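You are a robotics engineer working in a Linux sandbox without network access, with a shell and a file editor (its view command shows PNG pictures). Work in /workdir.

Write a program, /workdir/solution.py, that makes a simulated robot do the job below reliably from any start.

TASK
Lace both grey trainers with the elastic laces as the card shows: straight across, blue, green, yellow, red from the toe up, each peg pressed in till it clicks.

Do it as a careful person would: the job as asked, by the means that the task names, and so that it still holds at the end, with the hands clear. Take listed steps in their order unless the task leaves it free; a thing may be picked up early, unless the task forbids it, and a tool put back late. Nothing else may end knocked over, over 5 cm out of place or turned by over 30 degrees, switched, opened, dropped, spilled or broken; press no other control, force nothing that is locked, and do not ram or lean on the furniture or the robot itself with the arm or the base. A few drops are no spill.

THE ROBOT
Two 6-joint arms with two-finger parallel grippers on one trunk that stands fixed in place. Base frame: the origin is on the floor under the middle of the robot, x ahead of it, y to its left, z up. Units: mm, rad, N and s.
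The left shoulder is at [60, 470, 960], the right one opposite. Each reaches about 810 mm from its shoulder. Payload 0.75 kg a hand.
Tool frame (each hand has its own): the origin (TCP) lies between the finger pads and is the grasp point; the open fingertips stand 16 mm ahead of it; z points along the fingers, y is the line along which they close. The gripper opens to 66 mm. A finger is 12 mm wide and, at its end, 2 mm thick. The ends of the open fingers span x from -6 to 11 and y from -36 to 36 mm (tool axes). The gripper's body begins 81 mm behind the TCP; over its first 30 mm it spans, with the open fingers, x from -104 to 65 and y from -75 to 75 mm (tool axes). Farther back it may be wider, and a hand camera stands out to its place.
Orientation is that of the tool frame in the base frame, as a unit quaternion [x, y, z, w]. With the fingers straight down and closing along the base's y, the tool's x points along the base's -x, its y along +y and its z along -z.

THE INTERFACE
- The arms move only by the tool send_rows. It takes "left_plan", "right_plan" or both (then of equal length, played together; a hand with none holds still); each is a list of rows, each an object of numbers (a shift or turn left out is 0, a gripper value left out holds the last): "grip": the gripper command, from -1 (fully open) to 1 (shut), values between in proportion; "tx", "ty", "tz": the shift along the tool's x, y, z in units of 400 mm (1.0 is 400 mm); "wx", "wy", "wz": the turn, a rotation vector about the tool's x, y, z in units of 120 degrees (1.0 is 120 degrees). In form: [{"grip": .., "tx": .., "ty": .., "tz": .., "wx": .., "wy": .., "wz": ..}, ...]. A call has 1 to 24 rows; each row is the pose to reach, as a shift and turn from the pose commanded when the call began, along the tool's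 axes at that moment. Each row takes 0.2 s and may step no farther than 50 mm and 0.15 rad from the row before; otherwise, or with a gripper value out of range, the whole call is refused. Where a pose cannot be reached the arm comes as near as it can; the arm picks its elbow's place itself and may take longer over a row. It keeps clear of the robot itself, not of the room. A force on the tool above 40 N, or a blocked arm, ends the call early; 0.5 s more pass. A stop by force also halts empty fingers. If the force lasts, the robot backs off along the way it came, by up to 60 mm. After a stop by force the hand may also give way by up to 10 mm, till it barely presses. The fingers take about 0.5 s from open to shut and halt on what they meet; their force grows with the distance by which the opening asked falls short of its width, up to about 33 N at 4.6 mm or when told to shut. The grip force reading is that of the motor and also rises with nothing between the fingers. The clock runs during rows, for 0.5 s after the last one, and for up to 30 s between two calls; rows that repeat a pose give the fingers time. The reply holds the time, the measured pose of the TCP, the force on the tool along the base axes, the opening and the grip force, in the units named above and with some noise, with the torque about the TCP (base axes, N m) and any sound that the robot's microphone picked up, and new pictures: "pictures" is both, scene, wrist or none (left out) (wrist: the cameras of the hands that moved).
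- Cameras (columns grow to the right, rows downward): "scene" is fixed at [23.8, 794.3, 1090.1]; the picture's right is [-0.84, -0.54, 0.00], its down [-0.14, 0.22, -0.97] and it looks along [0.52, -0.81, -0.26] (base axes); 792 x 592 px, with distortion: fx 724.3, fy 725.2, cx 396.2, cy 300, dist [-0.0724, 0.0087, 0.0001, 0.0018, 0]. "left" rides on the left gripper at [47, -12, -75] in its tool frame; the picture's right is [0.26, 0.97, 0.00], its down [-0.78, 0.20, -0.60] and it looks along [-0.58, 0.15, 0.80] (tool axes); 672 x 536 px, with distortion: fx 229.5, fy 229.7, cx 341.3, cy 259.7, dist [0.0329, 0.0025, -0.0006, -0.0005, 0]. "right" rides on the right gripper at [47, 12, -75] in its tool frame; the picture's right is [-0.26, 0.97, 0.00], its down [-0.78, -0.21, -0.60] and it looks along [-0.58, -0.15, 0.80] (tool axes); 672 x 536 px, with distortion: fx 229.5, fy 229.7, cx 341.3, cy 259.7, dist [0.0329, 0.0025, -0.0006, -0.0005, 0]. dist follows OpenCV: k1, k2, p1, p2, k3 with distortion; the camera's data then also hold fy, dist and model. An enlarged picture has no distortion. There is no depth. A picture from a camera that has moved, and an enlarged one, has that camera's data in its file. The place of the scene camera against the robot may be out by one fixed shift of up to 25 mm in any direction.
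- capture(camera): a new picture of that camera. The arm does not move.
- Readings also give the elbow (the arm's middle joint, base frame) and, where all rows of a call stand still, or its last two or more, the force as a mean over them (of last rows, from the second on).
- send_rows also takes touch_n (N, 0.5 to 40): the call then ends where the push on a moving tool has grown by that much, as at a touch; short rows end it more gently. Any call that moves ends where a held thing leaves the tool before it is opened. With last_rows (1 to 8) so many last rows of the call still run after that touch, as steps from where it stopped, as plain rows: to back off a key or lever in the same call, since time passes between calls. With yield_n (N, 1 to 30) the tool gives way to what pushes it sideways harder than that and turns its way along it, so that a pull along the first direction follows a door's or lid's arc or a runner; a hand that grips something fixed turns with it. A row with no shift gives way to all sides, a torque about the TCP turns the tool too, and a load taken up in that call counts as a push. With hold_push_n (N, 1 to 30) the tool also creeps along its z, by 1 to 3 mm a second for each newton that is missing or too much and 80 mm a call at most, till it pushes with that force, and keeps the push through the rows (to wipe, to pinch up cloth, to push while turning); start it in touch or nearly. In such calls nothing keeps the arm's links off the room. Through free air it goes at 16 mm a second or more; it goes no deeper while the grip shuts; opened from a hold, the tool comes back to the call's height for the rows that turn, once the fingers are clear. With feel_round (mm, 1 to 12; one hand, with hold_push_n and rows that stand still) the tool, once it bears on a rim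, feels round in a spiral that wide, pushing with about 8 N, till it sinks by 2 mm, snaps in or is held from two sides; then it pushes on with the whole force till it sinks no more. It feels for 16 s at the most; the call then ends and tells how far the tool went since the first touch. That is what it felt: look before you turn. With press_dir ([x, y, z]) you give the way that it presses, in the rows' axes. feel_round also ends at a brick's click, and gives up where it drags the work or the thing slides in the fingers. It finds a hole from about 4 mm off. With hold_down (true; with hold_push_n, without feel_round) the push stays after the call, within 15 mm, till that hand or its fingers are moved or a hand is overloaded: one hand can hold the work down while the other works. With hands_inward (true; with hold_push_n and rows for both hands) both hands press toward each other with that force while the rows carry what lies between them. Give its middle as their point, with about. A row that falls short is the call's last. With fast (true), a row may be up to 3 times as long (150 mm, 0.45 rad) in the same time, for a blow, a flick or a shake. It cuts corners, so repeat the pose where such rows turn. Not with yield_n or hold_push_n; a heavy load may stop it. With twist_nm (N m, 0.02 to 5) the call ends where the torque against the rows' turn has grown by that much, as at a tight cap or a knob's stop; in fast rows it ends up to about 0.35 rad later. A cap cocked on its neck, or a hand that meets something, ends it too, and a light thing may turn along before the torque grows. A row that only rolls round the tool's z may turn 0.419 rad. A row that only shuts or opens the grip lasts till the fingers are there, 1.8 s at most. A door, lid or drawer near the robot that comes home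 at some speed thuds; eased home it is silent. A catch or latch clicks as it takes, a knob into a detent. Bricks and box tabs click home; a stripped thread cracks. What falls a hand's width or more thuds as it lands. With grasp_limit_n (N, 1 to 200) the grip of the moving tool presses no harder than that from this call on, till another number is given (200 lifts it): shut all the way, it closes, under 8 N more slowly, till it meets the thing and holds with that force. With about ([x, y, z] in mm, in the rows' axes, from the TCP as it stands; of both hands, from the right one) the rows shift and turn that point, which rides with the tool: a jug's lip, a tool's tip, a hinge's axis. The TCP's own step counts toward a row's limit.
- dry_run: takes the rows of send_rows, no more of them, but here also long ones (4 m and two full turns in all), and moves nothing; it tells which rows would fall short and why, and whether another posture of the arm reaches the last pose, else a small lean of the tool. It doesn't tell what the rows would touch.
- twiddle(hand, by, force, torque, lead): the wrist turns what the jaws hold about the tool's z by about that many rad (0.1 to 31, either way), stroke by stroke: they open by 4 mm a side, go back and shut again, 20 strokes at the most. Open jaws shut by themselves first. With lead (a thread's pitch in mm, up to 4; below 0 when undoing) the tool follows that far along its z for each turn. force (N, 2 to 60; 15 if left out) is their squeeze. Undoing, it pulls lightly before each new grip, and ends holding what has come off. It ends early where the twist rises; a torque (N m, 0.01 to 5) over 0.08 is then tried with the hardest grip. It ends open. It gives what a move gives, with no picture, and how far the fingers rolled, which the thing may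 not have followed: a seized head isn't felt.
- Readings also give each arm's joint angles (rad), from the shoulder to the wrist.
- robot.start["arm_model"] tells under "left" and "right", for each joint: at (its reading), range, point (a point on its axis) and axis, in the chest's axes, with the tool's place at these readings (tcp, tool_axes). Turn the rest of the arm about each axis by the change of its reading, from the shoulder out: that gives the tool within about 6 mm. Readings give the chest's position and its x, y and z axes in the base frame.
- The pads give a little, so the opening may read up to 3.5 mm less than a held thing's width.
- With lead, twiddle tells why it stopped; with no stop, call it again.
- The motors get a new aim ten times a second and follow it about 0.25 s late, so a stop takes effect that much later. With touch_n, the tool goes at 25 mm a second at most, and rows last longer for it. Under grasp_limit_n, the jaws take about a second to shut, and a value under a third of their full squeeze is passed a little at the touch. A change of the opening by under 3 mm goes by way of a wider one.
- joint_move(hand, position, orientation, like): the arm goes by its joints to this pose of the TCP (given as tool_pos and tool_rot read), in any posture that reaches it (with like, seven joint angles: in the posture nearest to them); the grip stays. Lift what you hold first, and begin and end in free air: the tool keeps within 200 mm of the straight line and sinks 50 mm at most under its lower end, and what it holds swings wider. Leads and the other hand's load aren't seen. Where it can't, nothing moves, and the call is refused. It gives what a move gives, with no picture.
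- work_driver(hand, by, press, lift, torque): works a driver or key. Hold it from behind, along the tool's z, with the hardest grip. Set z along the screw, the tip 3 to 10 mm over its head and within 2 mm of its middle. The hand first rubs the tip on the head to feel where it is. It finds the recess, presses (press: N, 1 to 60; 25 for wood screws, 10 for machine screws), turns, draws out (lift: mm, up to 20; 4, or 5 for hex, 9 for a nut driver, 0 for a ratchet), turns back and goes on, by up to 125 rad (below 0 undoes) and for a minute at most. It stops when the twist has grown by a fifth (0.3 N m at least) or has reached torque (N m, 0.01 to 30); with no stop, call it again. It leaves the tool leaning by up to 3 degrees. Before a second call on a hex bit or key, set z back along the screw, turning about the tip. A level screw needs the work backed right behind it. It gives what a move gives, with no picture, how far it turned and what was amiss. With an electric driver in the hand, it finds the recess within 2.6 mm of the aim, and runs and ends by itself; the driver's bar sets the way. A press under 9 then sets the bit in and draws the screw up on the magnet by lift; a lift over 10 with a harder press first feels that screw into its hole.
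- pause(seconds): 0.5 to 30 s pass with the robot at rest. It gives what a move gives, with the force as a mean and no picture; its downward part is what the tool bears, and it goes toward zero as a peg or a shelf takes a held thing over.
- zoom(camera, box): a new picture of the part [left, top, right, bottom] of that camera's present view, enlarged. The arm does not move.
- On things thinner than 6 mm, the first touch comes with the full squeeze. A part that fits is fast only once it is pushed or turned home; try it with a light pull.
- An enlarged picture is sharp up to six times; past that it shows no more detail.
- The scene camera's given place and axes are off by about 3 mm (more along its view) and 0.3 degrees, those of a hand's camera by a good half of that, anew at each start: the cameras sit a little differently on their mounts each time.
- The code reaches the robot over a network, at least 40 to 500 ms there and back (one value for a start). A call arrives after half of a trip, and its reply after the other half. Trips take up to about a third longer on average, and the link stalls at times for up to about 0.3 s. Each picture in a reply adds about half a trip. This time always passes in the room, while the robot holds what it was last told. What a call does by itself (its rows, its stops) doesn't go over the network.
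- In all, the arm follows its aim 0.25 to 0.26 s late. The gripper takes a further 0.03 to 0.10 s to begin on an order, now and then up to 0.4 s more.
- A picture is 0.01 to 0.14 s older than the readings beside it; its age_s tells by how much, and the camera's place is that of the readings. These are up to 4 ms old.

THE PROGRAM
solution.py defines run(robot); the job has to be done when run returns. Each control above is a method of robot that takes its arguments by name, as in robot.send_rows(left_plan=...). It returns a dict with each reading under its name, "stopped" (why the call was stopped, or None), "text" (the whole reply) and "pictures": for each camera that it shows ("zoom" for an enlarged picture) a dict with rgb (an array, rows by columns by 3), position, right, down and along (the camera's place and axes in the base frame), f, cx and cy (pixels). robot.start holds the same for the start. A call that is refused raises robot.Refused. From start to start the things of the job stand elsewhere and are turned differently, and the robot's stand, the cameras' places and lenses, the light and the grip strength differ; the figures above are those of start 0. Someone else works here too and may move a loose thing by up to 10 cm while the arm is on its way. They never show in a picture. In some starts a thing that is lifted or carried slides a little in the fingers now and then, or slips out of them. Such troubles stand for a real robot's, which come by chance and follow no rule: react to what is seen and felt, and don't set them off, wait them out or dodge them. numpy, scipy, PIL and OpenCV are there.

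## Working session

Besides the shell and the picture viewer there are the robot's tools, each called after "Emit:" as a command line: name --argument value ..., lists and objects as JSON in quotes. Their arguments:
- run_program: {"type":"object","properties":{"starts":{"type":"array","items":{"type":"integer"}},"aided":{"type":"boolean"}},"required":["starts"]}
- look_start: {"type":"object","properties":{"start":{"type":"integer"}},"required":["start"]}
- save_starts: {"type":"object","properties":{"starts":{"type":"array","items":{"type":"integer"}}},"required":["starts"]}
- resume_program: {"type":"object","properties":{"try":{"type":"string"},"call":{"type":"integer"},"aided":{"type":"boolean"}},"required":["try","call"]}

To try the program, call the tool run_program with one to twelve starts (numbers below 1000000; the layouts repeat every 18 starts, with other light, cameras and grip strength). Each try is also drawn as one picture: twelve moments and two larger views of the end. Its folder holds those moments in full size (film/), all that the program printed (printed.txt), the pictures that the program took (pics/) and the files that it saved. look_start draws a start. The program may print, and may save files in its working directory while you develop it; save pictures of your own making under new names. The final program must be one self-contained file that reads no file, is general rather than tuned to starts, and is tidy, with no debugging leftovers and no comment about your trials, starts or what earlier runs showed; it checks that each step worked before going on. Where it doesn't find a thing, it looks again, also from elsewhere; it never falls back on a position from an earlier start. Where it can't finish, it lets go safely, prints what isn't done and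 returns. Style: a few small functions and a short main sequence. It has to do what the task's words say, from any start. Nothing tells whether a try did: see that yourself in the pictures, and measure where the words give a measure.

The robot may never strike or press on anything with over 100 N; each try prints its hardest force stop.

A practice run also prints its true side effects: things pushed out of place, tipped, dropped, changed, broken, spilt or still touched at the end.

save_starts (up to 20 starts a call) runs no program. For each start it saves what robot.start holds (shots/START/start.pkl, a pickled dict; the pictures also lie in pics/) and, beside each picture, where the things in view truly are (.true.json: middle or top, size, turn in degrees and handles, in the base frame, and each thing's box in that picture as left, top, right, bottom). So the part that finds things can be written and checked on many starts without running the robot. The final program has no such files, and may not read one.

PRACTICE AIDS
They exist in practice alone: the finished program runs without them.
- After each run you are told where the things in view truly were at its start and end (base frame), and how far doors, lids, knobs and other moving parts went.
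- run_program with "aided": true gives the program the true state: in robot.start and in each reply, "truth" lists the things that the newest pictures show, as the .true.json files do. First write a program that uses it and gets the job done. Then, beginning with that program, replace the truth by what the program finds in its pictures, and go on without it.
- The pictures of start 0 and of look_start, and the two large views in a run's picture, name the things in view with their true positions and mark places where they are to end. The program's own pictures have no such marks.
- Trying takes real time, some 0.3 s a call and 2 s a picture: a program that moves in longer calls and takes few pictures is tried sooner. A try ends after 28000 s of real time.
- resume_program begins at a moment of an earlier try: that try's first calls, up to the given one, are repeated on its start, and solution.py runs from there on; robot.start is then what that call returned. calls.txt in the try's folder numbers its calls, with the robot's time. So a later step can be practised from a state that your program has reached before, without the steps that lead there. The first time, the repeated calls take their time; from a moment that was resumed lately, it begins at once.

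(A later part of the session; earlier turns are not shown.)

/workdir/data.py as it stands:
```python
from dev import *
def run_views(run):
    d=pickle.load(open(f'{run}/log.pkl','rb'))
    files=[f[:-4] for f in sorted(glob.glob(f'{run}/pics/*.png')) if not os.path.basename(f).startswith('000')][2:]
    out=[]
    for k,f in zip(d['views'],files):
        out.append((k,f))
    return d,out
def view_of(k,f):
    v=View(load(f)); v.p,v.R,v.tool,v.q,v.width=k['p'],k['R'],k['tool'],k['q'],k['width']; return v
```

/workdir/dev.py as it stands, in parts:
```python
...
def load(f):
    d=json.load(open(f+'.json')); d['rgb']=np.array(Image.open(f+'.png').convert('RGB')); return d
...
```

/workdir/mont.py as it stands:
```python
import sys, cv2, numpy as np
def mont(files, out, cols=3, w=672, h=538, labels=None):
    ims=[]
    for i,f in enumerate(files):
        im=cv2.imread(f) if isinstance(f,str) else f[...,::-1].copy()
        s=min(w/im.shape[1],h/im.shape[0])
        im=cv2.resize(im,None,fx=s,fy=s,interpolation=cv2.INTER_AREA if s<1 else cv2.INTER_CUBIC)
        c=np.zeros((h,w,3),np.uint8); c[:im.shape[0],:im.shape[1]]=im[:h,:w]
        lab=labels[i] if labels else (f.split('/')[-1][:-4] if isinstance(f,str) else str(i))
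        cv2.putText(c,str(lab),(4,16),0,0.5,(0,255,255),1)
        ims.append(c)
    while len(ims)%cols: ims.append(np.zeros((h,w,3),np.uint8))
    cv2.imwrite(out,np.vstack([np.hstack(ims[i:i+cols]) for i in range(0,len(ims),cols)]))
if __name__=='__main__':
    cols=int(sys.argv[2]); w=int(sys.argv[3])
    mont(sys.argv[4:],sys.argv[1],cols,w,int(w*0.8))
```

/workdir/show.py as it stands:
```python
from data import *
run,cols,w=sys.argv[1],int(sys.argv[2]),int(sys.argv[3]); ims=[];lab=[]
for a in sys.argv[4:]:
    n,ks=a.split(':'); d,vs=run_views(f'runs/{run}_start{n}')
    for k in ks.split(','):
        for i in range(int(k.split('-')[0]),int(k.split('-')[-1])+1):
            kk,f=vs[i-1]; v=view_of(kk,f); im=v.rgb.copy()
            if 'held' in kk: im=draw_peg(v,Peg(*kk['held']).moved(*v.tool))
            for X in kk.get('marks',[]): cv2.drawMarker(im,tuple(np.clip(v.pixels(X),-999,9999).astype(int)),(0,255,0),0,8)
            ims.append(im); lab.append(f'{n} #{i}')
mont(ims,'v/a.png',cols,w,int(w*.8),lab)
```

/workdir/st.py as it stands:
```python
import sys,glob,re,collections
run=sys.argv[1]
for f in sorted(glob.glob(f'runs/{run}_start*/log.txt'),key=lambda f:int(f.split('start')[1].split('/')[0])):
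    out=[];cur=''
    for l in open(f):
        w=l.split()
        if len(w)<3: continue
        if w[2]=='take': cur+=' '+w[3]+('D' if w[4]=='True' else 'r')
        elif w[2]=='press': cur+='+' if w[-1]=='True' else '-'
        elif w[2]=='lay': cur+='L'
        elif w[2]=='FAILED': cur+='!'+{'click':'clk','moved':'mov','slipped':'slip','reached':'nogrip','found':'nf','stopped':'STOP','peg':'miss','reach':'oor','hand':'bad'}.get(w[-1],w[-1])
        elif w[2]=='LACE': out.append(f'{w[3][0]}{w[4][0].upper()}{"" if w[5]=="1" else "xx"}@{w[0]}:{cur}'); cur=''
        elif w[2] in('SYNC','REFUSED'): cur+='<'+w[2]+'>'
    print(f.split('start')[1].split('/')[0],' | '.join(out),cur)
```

Emit:
run_program --starts '[0,1,3,5,6,9,10,12,15,16]' --aided true

```text
start 0: the program ran to its end; ended at 2002 s after 1448 calls; force stops 0; side effects: none; picture: runs/025_start0/film.png
truly, at the start (base frame, mm): blue elastic lace middle [446.0, 368.0, 744.0]; blue lace peg middle [440.0, 340.0, 746.0], turned 69.0 degrees; blue lace peg middle [458.0, 393.0, 746.0], turned -107.0 degrees; blue elastic lace middle [472.0, -139.0, 747.0]; blue lace peg middle [496.0, -154.0, 746.0], turned 150.0 degrees; blue lace peg middle [445.0, -137.0, 746.0], turned -9.0 degrees; green elastic lace middle [496.0, 265.0, 756.0]; green lace peg middle [512.0, 291.0, 758.0], turned -127.0 degrees; green lace peg middle [473.0, 245.0, 758.0], turned 46.0 degrees; green elastic lace middle [407.0, -194.0, 744.0]; green lace peg middle [419.0, -221.0, 746.0], turned 113.0 degrees; green lace peg middle [411.0, -164.0, 746.0], turned -96.0 degrees; yellow elastic lace middle [385.0, 328.0, 748.0]; yellow lace peg middle [378.0, 360.0, 746.0], turned -65.0 degrees; yellow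 lace peg middle [396.0, 298.0, 746.0], turned 99.0 degrees; yellow elastic lace middle [554.0, -94.0, 746.0]
truly, at the end (base frame, mm): blue elastic lace middle [564.0, 144.0, 816.0]; blue lace peg middle [558.0, 169.0, 815.0], turned -76.0 degrees; blue lace peg middle [561.0, 118.0, 814.0], turned 93.0 degrees; blue elastic lace middle [557.0, -40.0, 816.0]; blue lace peg middle [551.0, -66.0, 814.0], turned 84.0 degrees; blue lace peg middle [550.0, -15.0, 814.0], turned -69.0 degrees; green elastic lace middle [541.0, 143.0, 825.0]; green lace peg middle [533.0, 170.0, 820.0], turned -58.0 degrees; green lace peg middle [537.0, 114.0, 819.0], turned 89.0 degrees; green elastic lace middle [531.0, -39.0, 824.0]; green lace peg middle [525.0, -13.0, 820.0], turned -44.0 degrees; green lace peg middle [526.0, -68.0, 819.0], turned 92.0 degrees; yellow elastic lace middle [510.0, 140.0, 833.0]; yellow lace peg middle [512.0, 111.0, 823.0], turned 100.0 degrees; yellow lace peg middle [508.0, 169.0, 825.0], turned -84.0 degrees; yellow elastic lace middle [505.0, -40.0, 831.0]
cpu 78

start 1: the program ran to its end; ended at 1389 s after 994 calls; force stops 2, the hardest at 40 N; side effects: none; picture: runs/025_start1/film.png
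truly, at the start (base frame, mm): blue elastic lace middle [423.0, 339.0, 746.0]; blue lace peg middle [418.0, 311.0, 746.0], turned 72.0 degrees; blue lace peg middle [435.0, 364.0, 746.0], turned -108.0 degrees; blue elastic lace middle [416.0, -227.0, 757.0]; blue lace peg middle [419.0, -255.0, 758.0], turned 88.0 degrees; blue lace peg middle [423.0, -200.0, 758.0], turned -94.0 degrees; green elastic lace middle [489.0, 338.0, 746.0]; green lace peg middle [459.0, 333.0, 750.0], turned 6.0 degrees; green lace peg middle [519.0, 344.0, 750.0], turned -167.0 degrees; green elastic lace middle [606.0, -168.0, 746.0]; green lace peg middle [620.0, -196.0, 746.0], turned 126.0 degrees; green lace peg middle [587.0, -143.0, 746.0], turned -63.0 degrees; yellow elastic lace middle [380.0, 320.0, 748.0]; yellow lace peg middle [360.0, 295.0, 746.0], turned 60.0 degrees; yellow lace peg middle [394.0, 349.0, 746.0], turned -125.0 degrees; yellow elastic lace middle [456.0, -234.0, 760.0]
truly, at the end (base frame, mm): blue elastic lace middle [481.0, 43.0, 815.0]; blue lace peg middle [485.0, 69.0, 814.0], turned -94.0 degrees; blue lace peg middle [472.0, 19.0, 814.0], turned 82.0 degrees; blue elastic lace middle [456.0, -97.0, 818.0]; blue lace peg middle [459.0, -71.0, 814.0], turned -98.0 degrees; blue lace peg middle [462.0, -122.0, 814.0], turned 106.0 degrees; green elastic lace middle [456.0, 50.0, 827.0]; green lace peg middle [447.0, 24.0, 819.0], turned 58.0 degrees; green lace peg middle [461.0, 78.0, 819.0], turned -114.0 degrees; green elastic lace middle [434.0, -98.0, 827.0]; green lace peg middle [437.0, -126.0, 819.0], turned 103.0 degrees; green lace peg middle [434.0, -70.0, 819.0], turned -85.0 degrees; yellow elastic lace middle [432.0, 56.0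, 833.0]; yellow lace peg middle [423.0, 28.0, 824.0], turned 72.0 degrees; yellow lace peg middle [437.0, 85.0, 823.0], turned -103.0 degrees; yellow elastic lace middle [411.0, -99.0, 833.0]
cpu 56

start 3: the program ran to its end; ended at 1736 s after 1222 calls; force stops 0; side effects: none; picture: runs/025_start3/film.png
truly, at the start (base frame, mm): blue elastic lace middle [569.0, 336.0, 744.0]; blue lace peg middle [594.0, 323.0, 746.0], turned 149.0 degrees; blue lace peg middle [553.0, 358.0, 746.0], turned -49.0 degrees; blue elastic lace middle [233.0, -134.0, 745.0]; blue lace peg middle [233.0, -106.0, 746.0], turned -84.0 degrees; blue lace peg middle [244.0, -160.0, 746.0], turned 108.0 degrees; green elastic lace middle [437.0, 338.0, 759.0]; green lace peg middle [461.0, 357.0, 758.0], turned -146.0 degrees; green lace peg middle [408.0, 328.0, 758.0], turned 21.0 degrees; green elastic lace middle [474.0, -283.0, 744.0]; green lace peg middle [472.0, -252.0, 746.0], turned -99.0 degrees; green lace peg middle [471.0, -313.0, 746.0], turned 95.0 degrees; yellow elastic lace middle [272.0, 305.0, 744.0]; yellow lace peg middle [246.0, 325.0, 746.0], turned -35.0 degrees; yellow lace peg middle [302.0, 296.0, 746.0], turned 160.0 degrees; yellow elastic lace middle [399.0, -183.0, 759.0]
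truly, at the end (base frame, mm): blue elastic lace middle [465.0, 139.0, 815.0]; blue lace peg middle [461.0, 165.0, 814.0], turned -85.0 degrees; blue lace peg middle [460.0, 113.0, 814.0], turned 88.0 degrees; blue elastic lace middle [457.0, -41.0, 818.0]; blue lace peg middle [460.0, -67.0, 814.0], turned 95.0 degrees; blue lace peg middle [460.0, -16.0, 814.0], turned -100.0 degrees; green elastic lace middle [440.0, 140.0, 827.0]; green lace peg middle [436.0, 168.0, 820.0], turned -81.0 degrees; green lace peg middle [435.0, 112.0, 819.0], turned 88.0 degrees; green elastic lace middle [441.0, -42.0, 825.0]; green lace peg middle [435.0, -14.0, 819.0], turned -75.0 degrees; green lace peg middle [435.0, -69.0, 819.0], turned 76.0 degrees; yellow elastic lace middle [417.0, 140.0, 831.0]; yellow lace peg middle [411.0, 111.0, 823.0], turned 68.0 degrees; yellow lace peg middle [412.0, 169.0, 824.0], turned -87.0 degrees; yellow elastic lace middle [417.0, -41.0, 831.0]
cpu 69

start 5: the program ran to its end; ended at 1617 s after 1233 calls; force stops 2, the hardest at 49 N; side effects: none; picture: runs/025_start5/film.png
truly, at the start (base frame, mm): blue elastic lace middle [375.0, 465.0, 748.0]; blue lace peg middle [380.0, 493.0, 746.0], turned -109.0 degrees; blue lace peg middle [363.0, 439.0, 746.0], turned 75.0 degrees; blue elastic lace middle [281.0, -186.0, 744.0]; blue lace peg middle [256.0, -173.0, 746.0], turned -18.0 degrees; blue lace peg middle [308.0, -194.0, 746.0], turned 152.0 degrees; green elastic lace middle [432.0, 370.0, 756.0]; green lace peg middle [410.0, 390.0, 758.0], turned -40.0 degrees; green lace peg middle [441.0, 342.0, 758.0], turned 107.0 degrees; green elastic lace middle [443.0, -60.0, 744.0]; green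 lace peg middle [471.0, -71.0, 746.0], turned 161.0 degrees; green lace peg middle [413.0, -60.0, 746.0], turned -1.0 degrees; yellow elastic lace middle [287.0, 381.0, 744.0]; yellow lace peg middle [255.0, 387.0, 746.0], turned -4.0 degrees; yellow lace peg middle [319.0, 382.0, 746.0], turned 173.0 degrees; yellow elastic lace middle [357.0, -102.0, 756.0]
truly, at the end (base frame, mm): blue elastic lace middle [463.0, 194.0, 815.0]; blue lace peg middle [459.0, 220.0, 814.0], turned -94.0 degrees; blue lace peg middle [461.0, 169.0, 814.0], turned 80.0 degrees; blue elastic lace middle [476.0, 30.0, 816.0]; blue lace peg middle [471.0, 3.0, 814.0], turned 85.0 degrees; blue lace peg middle [468.0, 54.0, 814.0], turned -50.0 degrees; green elastic lace middle [441.0, 194.0, 825.0]; green lace peg middle [434.0, 221.0, 820.0], turned -82.0 degrees; green lace peg middle [436.0, 166.0, 819.0], turned 75.0 degrees; green elastic lace middle [453.0, 27.0, 823.0]; green lace peg middle [446.0, 0.0, 819.0], turned 61.0 degrees; green lace peg middle [443.0, 55.0, 819.0], turned -58.0 degrees; yellow elastic lace middle [416.0, 193.0, 831.0]; yellow lace peg middle [412.0, 164.0, 823.0], turned 72.0 degrees; yellow lace peg middle [410.0, 222.0, 824.0], turned -87.0 degrees; yellow elastic lace middle [427.0, 27.0, 829.0]
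Not done: the red lace of the right shoe
cpu 78

start 6: the program ran to its end; ended at 1630 s after 1307 calls; force stops 0; side effects: none; picture: runs/025_start6/film.png
truly, at the start (base frame, mm): blue elastic lace middle [450.0, 370.0, 745.0]; blue lace peg middle [437.0, 395.0, 746.0], turned -78.0 degrees; blue lace peg middle [460.0, 343.0, 746.0], turned 124.0 degrees; blue elastic lace middle [533.0, -342.0, 745.0]; blue lace peg middle [538.0, -370.0, 746.0], turned 112.0 degrees; blue lace peg middle [524.0, -316.0, 746.0], turned -82.0 degrees; green elastic lace middle [640.0, 261.0, 744.0]; green lace peg middle [669.0, 251.0, 746.0], turned 159.0 degrees; green lace peg middle [618.0, 281.0, 746.0], turned -41.0 degrees; green elastic lace middle [402.0, -205.0, 746.0]; green lace peg middle [408.0, -174.0, 746.0], turned -108.0 degrees; green lace peg middle [388.0, -233.0, 746.0], turned 74.0 degrees; yellow elastic lace middle [392.0, 272.0, 746.0]; yellow lace peg middle [423.0, 282.0, 746.0], turned -169.0 degrees; yellow lace peg middle [360.0, 270.0, 746.0], turned 11.0 degrees; yellow elastic lace middle [492.0, -225.0, 762.0]
truly, at the end (base frame, mm): blue lace peg middle [567.0, 65.0, 814.0], turned 80.0 degrees; blue elastic lace middle [558.0, -109.0, 818.0]; blue lace peg middle [563.0, -135.0, 814.0], turned 99.0 degrees; blue lace peg middle [560.0, -84.0, 814.0], turned -92.0 degrees; green elastic lace middle [545.0, 89.0, 826.0]; green lace peg middle [538.0, 117.0, 819.0], turned -84.0 degrees; green lace peg middle [542.0, 61.0, 820.0], turned 79.0 degrees; green elastic lace middle [540.0, -111.0, 827.0]; green lace peg middle [535.0, -83.0, 819.0], turned -77.0 degrees; green lace peg middle [538.0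, -139.0, 820.0], turned 92.0 degrees; yellow elastic lace middle [521.0, 87.0, 831.0]; yellow lace peg middle [518.0, 58.0, 823.0], turned 82.0 degrees; yellow elastic lace middle [514.0, -112.0, 833.0]; yellow lace peg middle [510.0, -83.0, 824.0], turned -75.0 degrees; yellow lace peg middle [514.0, -142.0, 824.0], turned 100.0 degrees; red elastic lace middle [489.0, -113.0, 839.0]
cpu 73

start 9: the program ran to its end; ended at 1402 s after 1033 calls; force stops 0; side effects: none; picture: runs/025_start9/film.png
truly, at the start (base frame, mm): blue elastic lace middle [326.0, 342.0, 746.0]; blue lace peg middle [348.0, 360.0, 750.0], turned -144.0 degrees; blue lace peg middle [306.0, 323.0, 750.0], turned 46.0 degrees; blue elastic lace middle [309.0, -228.0, 745.0]; blue lace peg middle [323.0, -252.0, 746.0], turned 115.0 degrees; blue lace peg middle [306.0, -200.0, 746.0], turned -78.0 degrees; green elastic lace middle [487.0, 291.0, 743.0]; green lace peg middle [504.0, 316.0, 746.0], turned -133.0 degrees; green lace peg middle [465.0, 269.0, 746.0], turned 53.0 degrees; green elastic lace middle [238.0, -230.0, 743.0]; green lace peg middle [208.0, -223.0, 746.0], turned -23.0 degrees; green lace peg middle [267.0, -240.0, 746.0], turned 171.0 degrees; yellow elastic lace middle [592.0, 270.0, 746.0]; yellow lace peg middle [576.0, 298.0, 746.0], turned -60.0 degrees; yellow lace peg middle [596.0, 238.0, 746.0], turned 99.0 degrees; yellow elastic lace middle [378.0, -240.0, 760.0]
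truly, at the end (base frame, mm): blue elastic lace middle [464.0, 85.0, 815.0]; blue lace peg middle [461.0, 111.0, 814.0], turned -82.0 degrees; blue lace peg middle [459.0, 60.0, 814.0], turned 90.0 degrees; blue elastic lace middle [464.0, -99.0, 817.0]; blue lace peg middle [469.0, -73.0, 814.0], turned -102.0 degrees; blue lace peg middle [463.0, -124.0, 815.0], turned 82.0 degrees; green elastic lace middle [431.0, 86.0, 827.0]; green lace peg middle [436.0, 114.0, 819.0], turned -103.0 degrees; green lace peg middle [434.0, 59.0, 819.0], turned 97.0 degrees; green elastic lace middle [446.0, -98.0, 824.0]; green lace peg middle [444.0, -68.0, 820.0], turned -100.0 degrees; green lace peg middle [437.0, -123.0, 819.0], turned 45.0 degrees; yellow elastic lace middle [413.0, 87.0, 833.0]; yellow lace peg middle [412.0, 116.0, 824.0], turned -94.0 degrees; yellow lace peg middle [410.0, 58.0, 823.0], turned 82.0 degrees; yellow elastic lace middle [420.0, -93.0, 833.0]
Not done: the red lace of the left shoe
cpu 64

start 10: the program ran to its end; ended at 3475 s after 2123 calls; force stops 0; side effects: grey trainer right is still touched; tie blue right b is still touched; picture: runs/025_start10/film.png
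truly, at the start (base frame, mm): blue elastic lace middle [629.0, 247.0, 744.0]; blue lace peg middle [606.0, 231.0, 746.0], turned 27.0 degrees; blue lace peg middle [656.0, 256.0, 746.0], turned -155.0 degrees; blue elastic lace middle [383.0, -330.0, 746.0]; blue lace peg middle [376.0, -358.0, 746.0], turned 84.0 degrees; blue lace peg middle [383.0, -302.0, 746.0], turned -99.0 degrees; green elastic lace middle [463.0, 315.0, 752.0]; green lace peg middle [434.0, 323.0, 746.0], turned -22.0 degrees; green lace peg middle [487.0, 298.0, 758.0], turned 149.0 degrees; green elastic lace middle [344.0, -206.0, 744.0]; green lace peg middle [344.0, -176.0, 746.0], turned -94.0 degrees; green lace peg middle [335.0, -236.0, 746.0], turned 82.0 degrees; yellow elastic lace middle [321.0, 291.0, 744.0]; yellow lace peg middle [297.0, 270.0, 746.0], turned 44.0 degrees; yellow lace peg middle [337.0, 318.0, 746.0], turned -124.0 degrees; yellow elastic lace middle [428.0, -221.0, 758.0]
truly, at the end (base frame, mm): blue elastic lace middle [499.0, 86.0, 815.0]; blue lace peg middle [501.0, 112.0, 814.0], turned -105.0 degrees; blue lace peg middle [496.0, 61.0, 814.0], turned 74.0 degrees; blue elastic lace middle [203.0, -309.0, 801.0]; blue lace peg middle [227.0, -313.0, 814.0], turned -173.0 degrees; green elastic lace middle [477.0, 88.0, 827.0]; green lace peg middle [476.0, 116.0, 819.0], turned -98.0 degrees; green lace peg middle [471.0, 61.0, 819.0], turned 73.0 degrees; green elastic lace middle [336.0, -303.0, 745.0]; green lace peg middle [332.0, -272.0, 746.0], turned -91.0 degrees; green lace peg middle [333.0, -334.0, 746.0], turned 93.0 degrees; yellow elastic lace middle [455.0, 90.0, 831.0]; yellow lace peg middle [447.0, 61.0, 823.0], turned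 68.0 degrees; yellow lace peg middle [451.0, 119.0, 824.0], turned -90.0 degrees; yellow elastic lace middle [480.0, -229.0, 757.0]; yellow lace peg middle [506.0, -248.0, 758.0], turned 136.0 degrees
Not done: the green lace of the right shoe
Not done: the red lace of the right shoe
Not done: the yellow lace of the right shoe
cpu 101

start 12: the program ran to its end; ended at 1772 s after 1338 calls; force stops 3, the hardest at 40 N; side effects: none; picture: runs/025_start12/film.png
truly, at the start (base frame, mm): blue elastic lace middle [416.0, 437.0, 746.0]; blue lace peg middle [432.0, 414.0, 746.0], turned 132.0 degrees; blue lace peg middle [395.0, 455.0, 746.0], turned -50.0 degrees; blue elastic lace middle [424.0, -26.0, 746.0]; blue lace peg middle [450.0, -39.0, 746.0], turned 165.0 degrees; blue lace peg middle [397.0, -19.0, 746.0], turned -26.0 degrees; green elastic lace middle [469.0, 486.0, 744.0]; green lace peg middle [439.0, 482.0, 746.0], turned 13.0 degrees; green lace peg middle [496.0, 500.0, 746.0], turned -157.0 degrees; green elastic lace middle [351.0, -74.0, 746.0]; green lace peg middle [329.0, -95.0, 746.0], turned 34.0 degrees; green lace peg middle [378.0, -59.0, 746.0], turned -143.0 degrees; yellow elastic lace middle [333.0, 386.0, 752.0]; yellow lace peg middle [353.0, 409.0, 746.0], turned -128.0 degrees; yellow lace peg middle [322.0, 357.0, 746.0], turned 65.0 degrees; yellow elastic lace middle [447.0, -123.0, 759.0]
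truly, at the end (base frame, mm): blue elastic lace middle [495.0, 186.0, 814.0]; blue lace peg middle [493.0, 160.0, 814.0], turned 81.0 degrees; blue lace peg middle [492.0, 212.0, 814.0], turned -96.0 degrees; blue elastic lace middle [556.0, 32.0, 815.0]; blue lace peg middle [546.0, 7.0, 814.0], turned 67.0 degrees; blue lace peg middle [551.0, 58.0, 814.0], turned -52.0 degrees; green elastic lace middle [470.0, 186.0, 827.0]; green lace peg middle [468.0, 158.0, 819.0], turned 81.0 degrees; green lace peg middle [467.0, 213.0, 819.0], turned -94.0 degrees; green elastic lace middle [484.0, -175.0, 761.0]; green lace peg middle [459.0, -194.0, 758.0], turned 28.0 degrees; green lace peg middle [512.0, -163.0, 758.0], turned -148.0 degrees; yellow elastic lace middle [449.0, 185.0, 831.0]; yellow lace peg middle [444.0, 156.0, 824.0], turned 82.0 degrees; yellow lace peg middle [443.0, 214.0, 824.0], turned -75.0 degrees; yellow elastic lace middle [527.0, 50.0, 822.0]
Not done: the green lace of the right shoe
Not done: the red lace of the right shoe
Not done: the yellow lace of the right shoe
cpu 75

start 15: the program ran to its end; ended at 1274 s after 838 calls; force stops 1, the hardest at 43 N; side effects: none; picture: runs/025_start15/film.png
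truly, at the start (base frame, mm): blue elastic lace middle [447.0, 184.0, 757.0]; blue lace peg middle [426.0, 203.0, 758.0], turned -34.0 degrees; blue lace peg middle [472.0, 172.0, 758.0], turned 147.0 degrees; blue elastic lace middle [377.0, -336.0, 759.0]; blue lace peg middle [404.0, -330.0, 758.0], turned -176.0 degrees; blue lace peg middle [349.0, -336.0, 758.0], turned 6.0 degrees; green elastic lace middle [494.0, 295.0, 746.0]; green lace peg middle [515.0, 318.0, 746.0], turned -135.0 degrees; green lace peg middle [467.0, 281.0, 746.0], turned 32.0 degrees; green elastic lace middle [298.0, -278.0, 743.0]; green lace peg middle [320.0, -257.0, 746.0], turned -141.0 degrees; green lace peg middle [270.0, -290.0, 746.0], turned 28.0 degrees; yellow elastic lace middle [289.0, 217.0, 743.0]; yellow lace peg middle [283.0, 185.0, 746.0], turned 78.0 degrees; yellow lace peg middle [307.0, 242.0, 746.0], turned -125.0 degrees; yellow elastic lace middle [399.0, -282.0, 758.0]
truly, at the end (base frame, mm): blue elastic lace middle [462.0, 37.0, 815.0]; blue lace peg middle [458.0, 12.0, 814.0], turned 73.0 degrees; blue lace peg middle [461.0, 63.0, 814.0], turned -103.0 degrees; blue elastic lace middle [457.0, -137.0, 818.0]; blue lace peg middle [460.0, -112.0, 814.0], turned -101.0 degrees; blue lace peg middle [461.0, -163.0, 814.0], turned 94.0 degrees; green elastic lace middle [438.0, 39.0, 826.0]; green lace peg middle [436.0, 67.0, 819.0], turned -93.0 degrees; green lace peg middle [433.0, 12.0, 819.0], turned 74.0 degrees; green elastic lace middle [433.0, -138.0, 827.0]; green lace peg middle [435.0, -110.0, 819.0], turned -104.0 degrees; green lace peg middle [436.0, -166.0, 819.0], turned 89.0 degrees; yellow elastic lace middle [413.0,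 40.0, 832.0]; yellow lace peg middle [411.0, 70.0, 824.0], turned -93.0 degrees; yellow lace peg middle [408.0, 12.0, 823.0], turned 73.0 degrees; yellow elastic lace middle [415.0, -138.0, 833.0]
cpu 50

start 16: the program ran to its end; ended at 1394 s after 919 calls; force stops 0; side effects: none; picture: runs/025_start16/film.png
truly, at the start (base frame, mm): blue elastic lace middle [361.0, 312.0, 745.0]; blue lace peg middle [390.0, 313.0, 746.0], turned 173.0 degrees; blue lace peg middle [335.0, 321.0, 746.0], turned -13.0 degrees; blue elastic lace middle [370.0, -194.0, 744.0]; blue lace peg middle [342.0, -187.0, 746.0], turned -2.0 degrees; blue lace peg middle [398.0, -194.0, 746.0], turned 171.0 degrees; green elastic lace middle [532.0, 178.0, 743.0]; green lace peg middle [511.0, 200.0, 746.0], turned -41.0 degrees; green lace peg middle [557.0, 161.0, 746.0], turned 138.0 degrees; green elastic lace middle [291.0, -254.0, 744.0]; green lace peg middle [301.0, -226.0, 746.0], turned -109.0 degrees; green lace peg middle [294.0, -284.0, 746.0], turned 95.0 degrees; yellow elastic lace middle [300.0, 256.0, 745.0]; yellow lace peg middle [307.0, 287.0, 746.0], turned -105.0 degrees; yellow lace peg middle [282.0, 230.0, 746.0], turned 57.0 degrees; yellow elastic lace middle [406.0, -264.0, 758.0]
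truly, at the end (base frame, mm): blue elastic lace middle [464.0, 37.0, 816.0]; blue lace peg middle [459.0, 63.0, 814.0], turned -57.0 degrees; blue lace peg middle [457.0, 11.0, 814.0], turned 85.0 degrees; blue elastic lace middle [455.0, -83.0, 816.0]; blue lace peg middle [460.0, -109.0, 814.0], turned 101.0 degrees; blue lace peg middle [443.0, -60.0, 814.0], turned -72.0 degrees; green elastic lace middle [438.0, 38.0, 826.0]; green lace peg middle [432.0, 11.0, 819.0], turned 75.0 degrees; green lace peg middle [434.0, 66.0, 819.0], turned -90.0 degrees; green elastic lace middle [427.0, -93.0, 827.0]; green lace peg middle [437.0, -119.0, 819.0], turned 104.0 degrees; green lace peg middle [419.0, -66.0, 819.0], turned -84.0 degrees; yellow elastic lace middle [414.0, 38.0, 831.0]; yellow lace peg middle [410.0, 68.0, 824.0], turned -91.0 degrees; yellow lace peg middle [407.0, 10.0, 823.0], turned 63.0 degrees; yellow elastic lace middle [408.0, -99.0, 833.0]
cpu 54
```

```bash
cd /workdir
python st.py 025 | sed 's/ | /\n    /g' | grep -vE "^    [lr].@[0-9]+: [0-9]D\+ [0-9]D\+ *$"
```

```text
0 lB@386: 1D!oorL 1D-!badL 1D+ 0D+
    rB@708: 1rL 1D+ 0rL 0D!oorL 0rL 0rL 0rL 0D+
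    lG@932: 3rL 3D-+ 2D-!badL 2D+
    rG@1154: 3D-+ 2rL 2D!STOP 2D--+
    lY@1394: 5D+ 4D---!clkL 4D-!oorL 4D-
    rY@1669: 5rL!nogrip 5rL 5D+ 4D---!clkL 4D+
    lR@1820: 7rL 7D+ 6D+
    rR@1998: 7D+ 6D---!clkL 6D+ 
1 lB@294: 1D+ 0D---!clkL 0D--+
    lG@599: 3r!miss 3r!STOP 3r!STOP 3rL 3D+ 2D+
    rG@748: 3rL 3D+ 2D+
    lY@894: 5D+ 4D--+
    lR@1256: 7D---!clkL 7D+ 6D-
    rR@1385: 7D!STOP 7D+ 6D+ 
3 lB@240: 1D+ 0D!oorL 0D+
    rB@543: 1rL 1D---!clkL 1D-+ 0D!oorL 0D+
    lG@747: 3D-!badL 3D+ 2D+
    rG@1062: 3D-+ 2D--!oorL 2D!oorL 2D---!clkL 2D+
    lY@1235: 5rL 5D+ 4D+
    rY@1468: 5rL 5D+ 4D---!clkL 4D-
    lR@1589: 7D+ 6D-+
    rR@1731: 7D+ 6D-+ 
5 lB@243: 1D+ 0D+
    rB@511:!STOP 1rL 1D+ 0rL 0rL 0rL 0rL 0D-+
    rG@907: 3rL 3D---!clkL 3D-+ 2D!oorL 2D+
    lY@1049: 5rL 5D+ 4D+
    rY@1282: 5rL 5D+ 4D---!clkL 4rL 4D+
    lR@1421: 7rL 7D+ 6D+
    rRxx@1613: 7rL 7D+ 6D!miss!nogrip!nogrip!nogrip!nogrip!nogrip!nogrip!nogrip!nogrip!nogrip 
6 lB@381: 1D-+ 0D!badL 0rL 0D!badL 0D---!clkL 0rL 0D+
    rB@565: 1rL 1D-+ 0D-!badL 0D+
    rG@951: 3D---!clkL 3D!miss 3rL 3D+ 2D!mov 2D+
    lY@1074: 5D--+ 4D+
    rY@1339: 5rL 5D+ 4D---!clkL 4D---!clkL 4D-+
    rR@1627: 7D+ 6D---!clkL 6D!mov 6D+ 
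9 lB@225: 1rL 1D+ 0D+
    rB@409: 1D---!clkL 1D+ 0D+
    lG@539: 3D!mov 3D+ 2D+
    rG@750: 3rL 3D+ 2D---!clkL 2D+
    lY@896: 5rL 5D+ 4D+
    lRxx@1186: 7rL 7D+!nogrip!nogrip!nogrip!nogrip!nogrip!nogrip!nogrip!nogrip!nogrip!nogrip
    rR@1399: 7D+ 6D---!clkL 6D!oorL 6D+ 
10 lB@323: 1rL 1D+ 0D!badL 0D+
    rB@520: 1rL 1D+ 0D!oorL 0D+
    lG@684: 3D+ 2D!oorL 2D+
    rGxx@1590: 3D--!badL 3D!nfL 3D!nfL 3D!nfL 3D!nfL 3D!nfL 3D!nfL 3D!nfL 3D!nfL 3rL 3D!nfL 3D!nfL
    rYxx@2579: 5D!nfL 5D!nfL 5D!nfL 5rL 5D!nfL 5D!nfL 5D!nfL 5D!nfL 5D!nfL 5D!nfL 5D!nfL 5D!nfL
    lR@2729: 7rL 7D+ 6D+
    rRxx@3472: 7rL 7D!nfL 7D!nfL 7D!nfL 7D!nfL 7D!nfL 7D!STOP!nf!nf!nf!nf!nf 
12 lB@178: 1D+ 0D+
    rB@580: 1rL 1D-!badL 1D!STOPL 1D-+ 0rL 0rL 0rL 0r!miss 0r!miss!nogrip 0D+
    rGxx@1235: 3D<REFUSED>!STOPL 3D<REFUSED>!STOPL 3D<REFUSED>!STOPL 3rL 3rL 3D<REFUSED>!STOPL 3rL 3rL 3rL 3D<REFUSED>!STOPL 3D<REFUSED>!STOPL 3rL
    lY@1370: 5rL 5D+ 4D+
    rYxx@1500: 5D+!nogrip!nogrip!nogrip!nogrip!nogrip!nogrip!nogrip!nogrip!nogrip!nogrip!nogrip
    rRxx@1769: 7D---!clkL!nogrip!nogrip!nogrip!nogrip!nogrip!nogrip!nogrip 6r!miss<REFUSED>!nogrip!nogrip!nogrip 
15 lB@234: 1D+ 0D+
    rB@348: 1D-+ 0D+
    rG@630: 3rL 3D+ 2D+
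    lY@845: 5rL 5rL 5D+ 4D--+
    rR@1271: 7D+ 6D!STOPL 6D+ 
16 lB@308: 1D+ 0D!oorL 0D!miss 0rL 0D+
    rB@425: 1D-+ 0D+
    rG@802: 3rL 3D--!badL 3D+ 2D+
    lY@931: 5D+ 4D-+
    rY@1129: 5rL 5D--+ 4D+
    rR@1390: 7rL 7D+ 6D+ 
```

```bash
cd /workdir && awk '$1>=684 && $1<=900' runs/025_start10/log.txt | grep -v " plan " | cut -c1-230 | head -40; grep calibrated runs/025_start*/log.txt | cut -d' ' -f1,4- | cut -c15-; python show.py 025 6 300 10:$(awk '$1>=700 && !f {print substr($2,2); f=1}' runs/025_start10/log.txt | awk '{print $1"-"$1+17}')
```

```text
684 #90   shoe [[0, 1, 2, 3, 4, 5, 6], [0, 1, 2, 3, 4, 5]] [ 0.8 -0.3] -0.2 [0.3 0.3 0.5 0.2 0.1 0.2 0.1 0.1 0.3 0.3 0.5 0.3 0.3]
684 #90  see green ['(14 28 5|-0.3 -0.1 -1.0|-0.0 -1.0 0.1)', '(14 -28 3|-0.2 0.2 -1.0|0.2 1.0 0.1)'] 294
684 #90   seated 2 True [-0.  -0.2 -0.6] 4.0
684 #90   seated 3 True [-0.2  0.2  0.7] 3.0
684 #90 LACE left green 1
695 #92  see green ['(-150 144 -72|-1.0 -0.1 -0.1|0.1 -1.0 -0.2)', '(-144 84 -73|-1.0 -0.0 0.1|-0.0 1.0 -0.2)'] 0
695 #92  take 3 True roll -90 slant 75 flip 0 lean 22
702 #93   track [-0.1  0.4  0.4] 6
710 #93   at [ 1.3  0.2 -0.6] 1 width 10.6
720 #94   held [ 0.1 -0.  13.9] was [ 1.5 14.6] [71. 75.  2.] 0 10.6 true [ 5.2 -1.2 -0.6] tilt 18/17
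720 #95   shoe [[]] [0. 0.] 0.0 []
732 #96   shoe [[0, 1, 2, 3, 4, 5, 7]] [-0.5 -0.1] 0.1 [1.3 1.3 0.1 0.1 0.1 0.1 0.1]
732 #96   shoe [[0, 2, 3, 4, 5, 7]] [0. 0.] 0.0 [0.9 0.1 0.1 0.1 0.1 0.1]
748 #97   held [-0.2  0.  14. ] was [ 0.1 13.9] [73. 71.  1.] 1 10.6 true [ 5.6 -2.  -0.9] tilt 15/16
748 #97   shoe [[0, 1]] [1.4 0.6] -0.1 [0.2 0.2]
748 #97   seat 3 [10.  0.]
765 #97   press 0 [[0.1 -0.7 -10.1] 5 [0.9 -0.3 -7.3] [0.8 -0.7 -7.0] [0.4 -0.8 -7.1] [0.0 -1.0 -6.9] [-0.1 -1.4 -6.8] [-0.3 -1.3 -6.8] [0.2 -1.7 -6.1]] 17.0 False
767 #98   held [ 0.5 -0.  14.1] was [-0.2 14. ] [74. 73.  0.] 0 10.6 true [ 5.  -1.8  0. ] tilt 16/14
767 #98   shoe [[0]] [ 0.  -0.6] -0.1 [0.]
767 #98   seat 3 [10.  0.]
781 #98   press 0 [[0.0 0.6 -10.4] 3 [0.5 1.1 -7.3] [0.3 0.6 -5.8] [0.4 0.2 -4.2] [0.4 0.0 -3.8] [0.6 -0.6 -1.5] [0.1 -0.6 -1.5] [0.1 -0.6 -1.4]] 15.0 False
783 #99   held [ 0.5 -0.  14. ] was [ 0.5 14.1] [81. 74.  4.] 1 10.7 true [ 5.1 -1.8 -1. ] tilt 23/21
783 #99   shoe [[0, 1]] [ 1.7 -0.3] -0.7 [0.2 0.3]
783 #99  FAILED the peg sits too badly in the hand
783 #99  lay [5.] (-153 180 -70|-1.0 0.1 -0.0|0.1 1.0 0.0)
810 #101  see green ['(-149 183 -72|-0.7 0.7 -0.0|0.7 0.7 -0.1)', '(-107 228 -72|-0.8 0.6 -0.1|-0.6 -0.8 -0.1)'] 0
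810 #101  take 3 True roll -90 slant 65 flip 0 lean 24
816 #102   track [-0.7  0.1  0.8] 7
825 #102   at [ 0.5 -0.2 -0.1] 0 width 10.3
842 #103   held [ 1.8  0.  14. ] was [ 2.4 14.3] [67. 65.  1.] 0 10.3 true [ 5.6 -1.  -0.6] tilt 16/16
842 #104   shoe [[]] [0. 0.] 0.0 []
862 #110  FAILED the shoe was not found
862 #110  lay [6.4] (-139 153 -70|-0.9 -0.4 -0.0|-0.4 0.9 0.0)
889 #112  see green ['(-166 209 -72|-0.9 -0.4 -0.1|0.4 -0.9 -0.2)', '(-141 154 -72|-0.9 -0.4 0.1|-0.4 0.9 -0.1)'] 0
889 #112  take 3 True roll -80 slant 65 flip 0 lean 30
894 #113   track [0.  0.5 0.4] 7
900 #113   at [1.1 0.2 0.3] 0 width 10.4
0/log.txt:48 left 9 0.18 [522.2 137.1 818.6]
0/log.txt:87 right 9 0.26 [513.2 -20.9 818.6]
1/log.txt:48 left 9 0.25 [465.   86.4 818.6]
1/log.txt:90 right 10 0.19 [421.8 -99.7 818.7]
10/log.txt:54 left 9 0.13 [455.1  91.6 818.6]
10/log.txt:103 right 10 0.24 [489.2 -99.9 818.5]
12/log.txt:39 left 10 0.38 [455.8 182.  818.6]
12/log.txt:79 right 9 0.18 [521.5  31.8 818.6]
15/log.txt:52 left 8 0.17 [416.1  46.3 818.6]
15/log.txt:99 right 10 0.34 [ 414.9 -138.8  818.5]
16/log.txt:52 left 9 0.23 [423.6  37.8 818.6]
16/log.txt:91 right 10 0.16 [ 420.9 -136.3  818.6]
3/log.txt:54 left 9 0.14 [421.  139.4 818.6]
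3/log.txt:98 right 7 0.15 [434.2 -34.7 818.7]
5/log.txt:78 left 9 0.17 [419.7 197.3 818.5]
5/log.txt:123 right 9 0.15 [412.8  16.6 818.6]
6/log.txt:44 left 10 0.39 [524.5  91.7 818.5]
6/log.txt:93 right 9 0.32 [509.9 -73.3 818.6]
9/log.txt:46 left 10 0.41 [418.3  90.6 818.6]
9/log.txt:80 right 9 0.1 [ 431.  -100.1  818.7]
```

```bash
cd /workdir && python show.py 025 6 300 10:95-97,99-110,115-117
```

```text
(no output)
```

View /workdir/runs/025_start10/film.png

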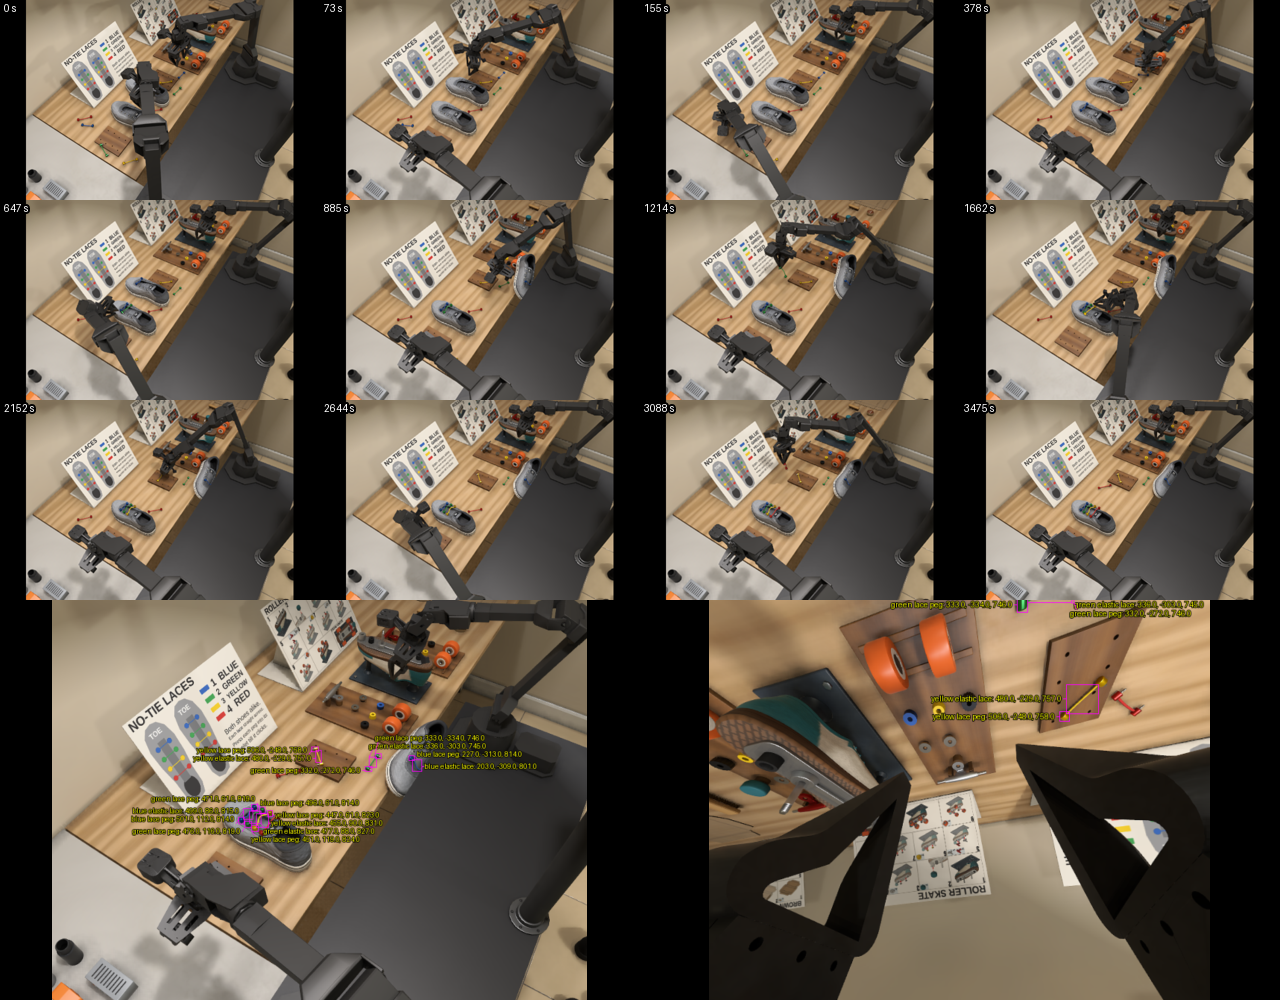

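View /workdir/v/a.png

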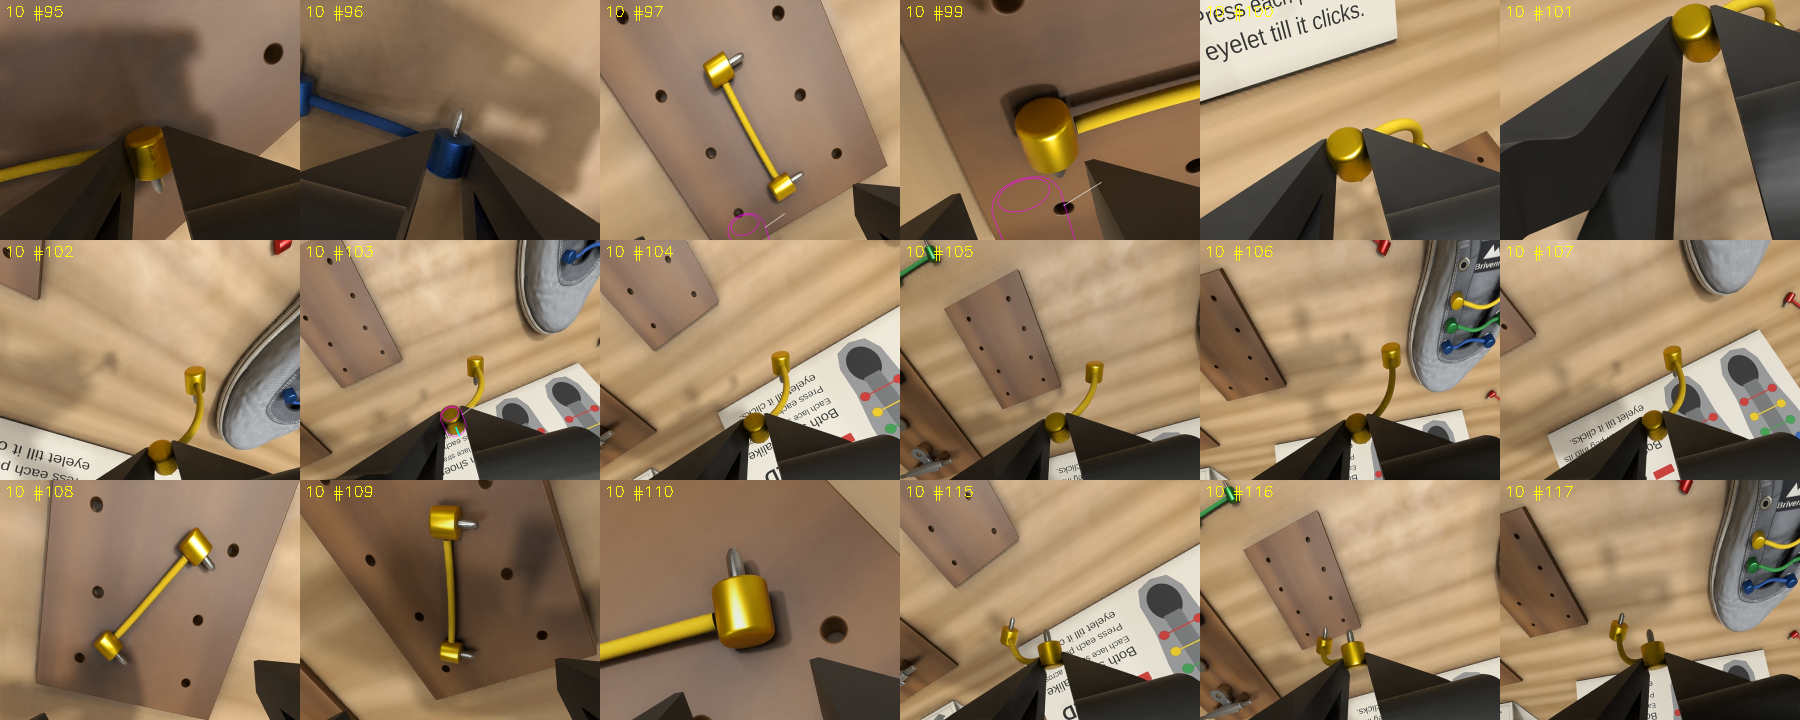

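```bash
cd /workdir && ls runs/025_start10/pics/*.png | wc -l; ls runs/025_start10/pics | grep png | sed -n '1,12p;95,104p' | xargs; python -c "
import pickle; print(len(pickle.load(open('runs/025_start10/log.pkl','rb'))['views']))"; cat show.py | head -8; sed -n '/^def load/,$p' dev.py
```

```text
501
000_left.png 000_right.png 000_scene.png 001_left.png 002_right.png 010_zoom.png 014_zoom.png 018_zoom.png 020_zoom.png 023_zoom.png 025_zoom.png 028_zoom.png 1253_zoom.png 1255_zoom.png 1268_zoom.png 1270_zoom.png 1273_zoom.png 1279_zoom.png 128_zoom.png 1293_zoom.png 1295_zoom.png 1298_zoom.png
496
from data import *
run,cols,w=sys.argv[1],int(sys.argv[2]),int(sys.argv[3]); ims=[];lab=[]
for a in sys.argv[4:]:
    n,ks=a.split(':'); d,vs=run_views(f'runs/{run}_start{n}')
    for k in ks.split(','):
        for i in range(int(k.split('-')[0]),int(k.split('-')[-1])+1):
            kk,f=vs[i-1]; v=view_of(kk,f); im=v.rgb.copy()
            if 'held' in kk: im=draw_peg(v,Peg(*kk['held']).moved(*v.tool))
def load(f):
    d=json.load(open(f+'.json')); d['rgb']=np.array(Image.open(f+'.png').convert('RGB')); return d
_z,_n=Arm.zoom,Arm.note
exec(open('/workdir/exp_common.py').read()); Arm.zoom,Arm.note=_z,_n; np.set_printoptions(precision=2)
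def benches(n,d):
    shoes=[Shoe(s,d['out'][k]['p'],d['out'][k]['R']) for k,s in (('left',1),('right',-1))]; B={}
    for side,sh in zip(('left','right'),shoes):
        o=d['out'][side]; A=Arm(Fake(n),side); A.offsets,A.mount,A.eye=o['offsets'],o['mount'],o['eye']; B[side]=Bench(A,sh,shoes)
    return B
```

```bash
cd /workdir && sed -i "s#sorted(glob.glob(f'{run}/pics/\*.png')) if#sorted(glob.glob(f'{run}/pics/*.png'),key=lambda f:int(os.path.basename(f).split('_')[0])) if#" data.py && python show.py 025 6 300 10:94-105
```

```text
(no output)
```

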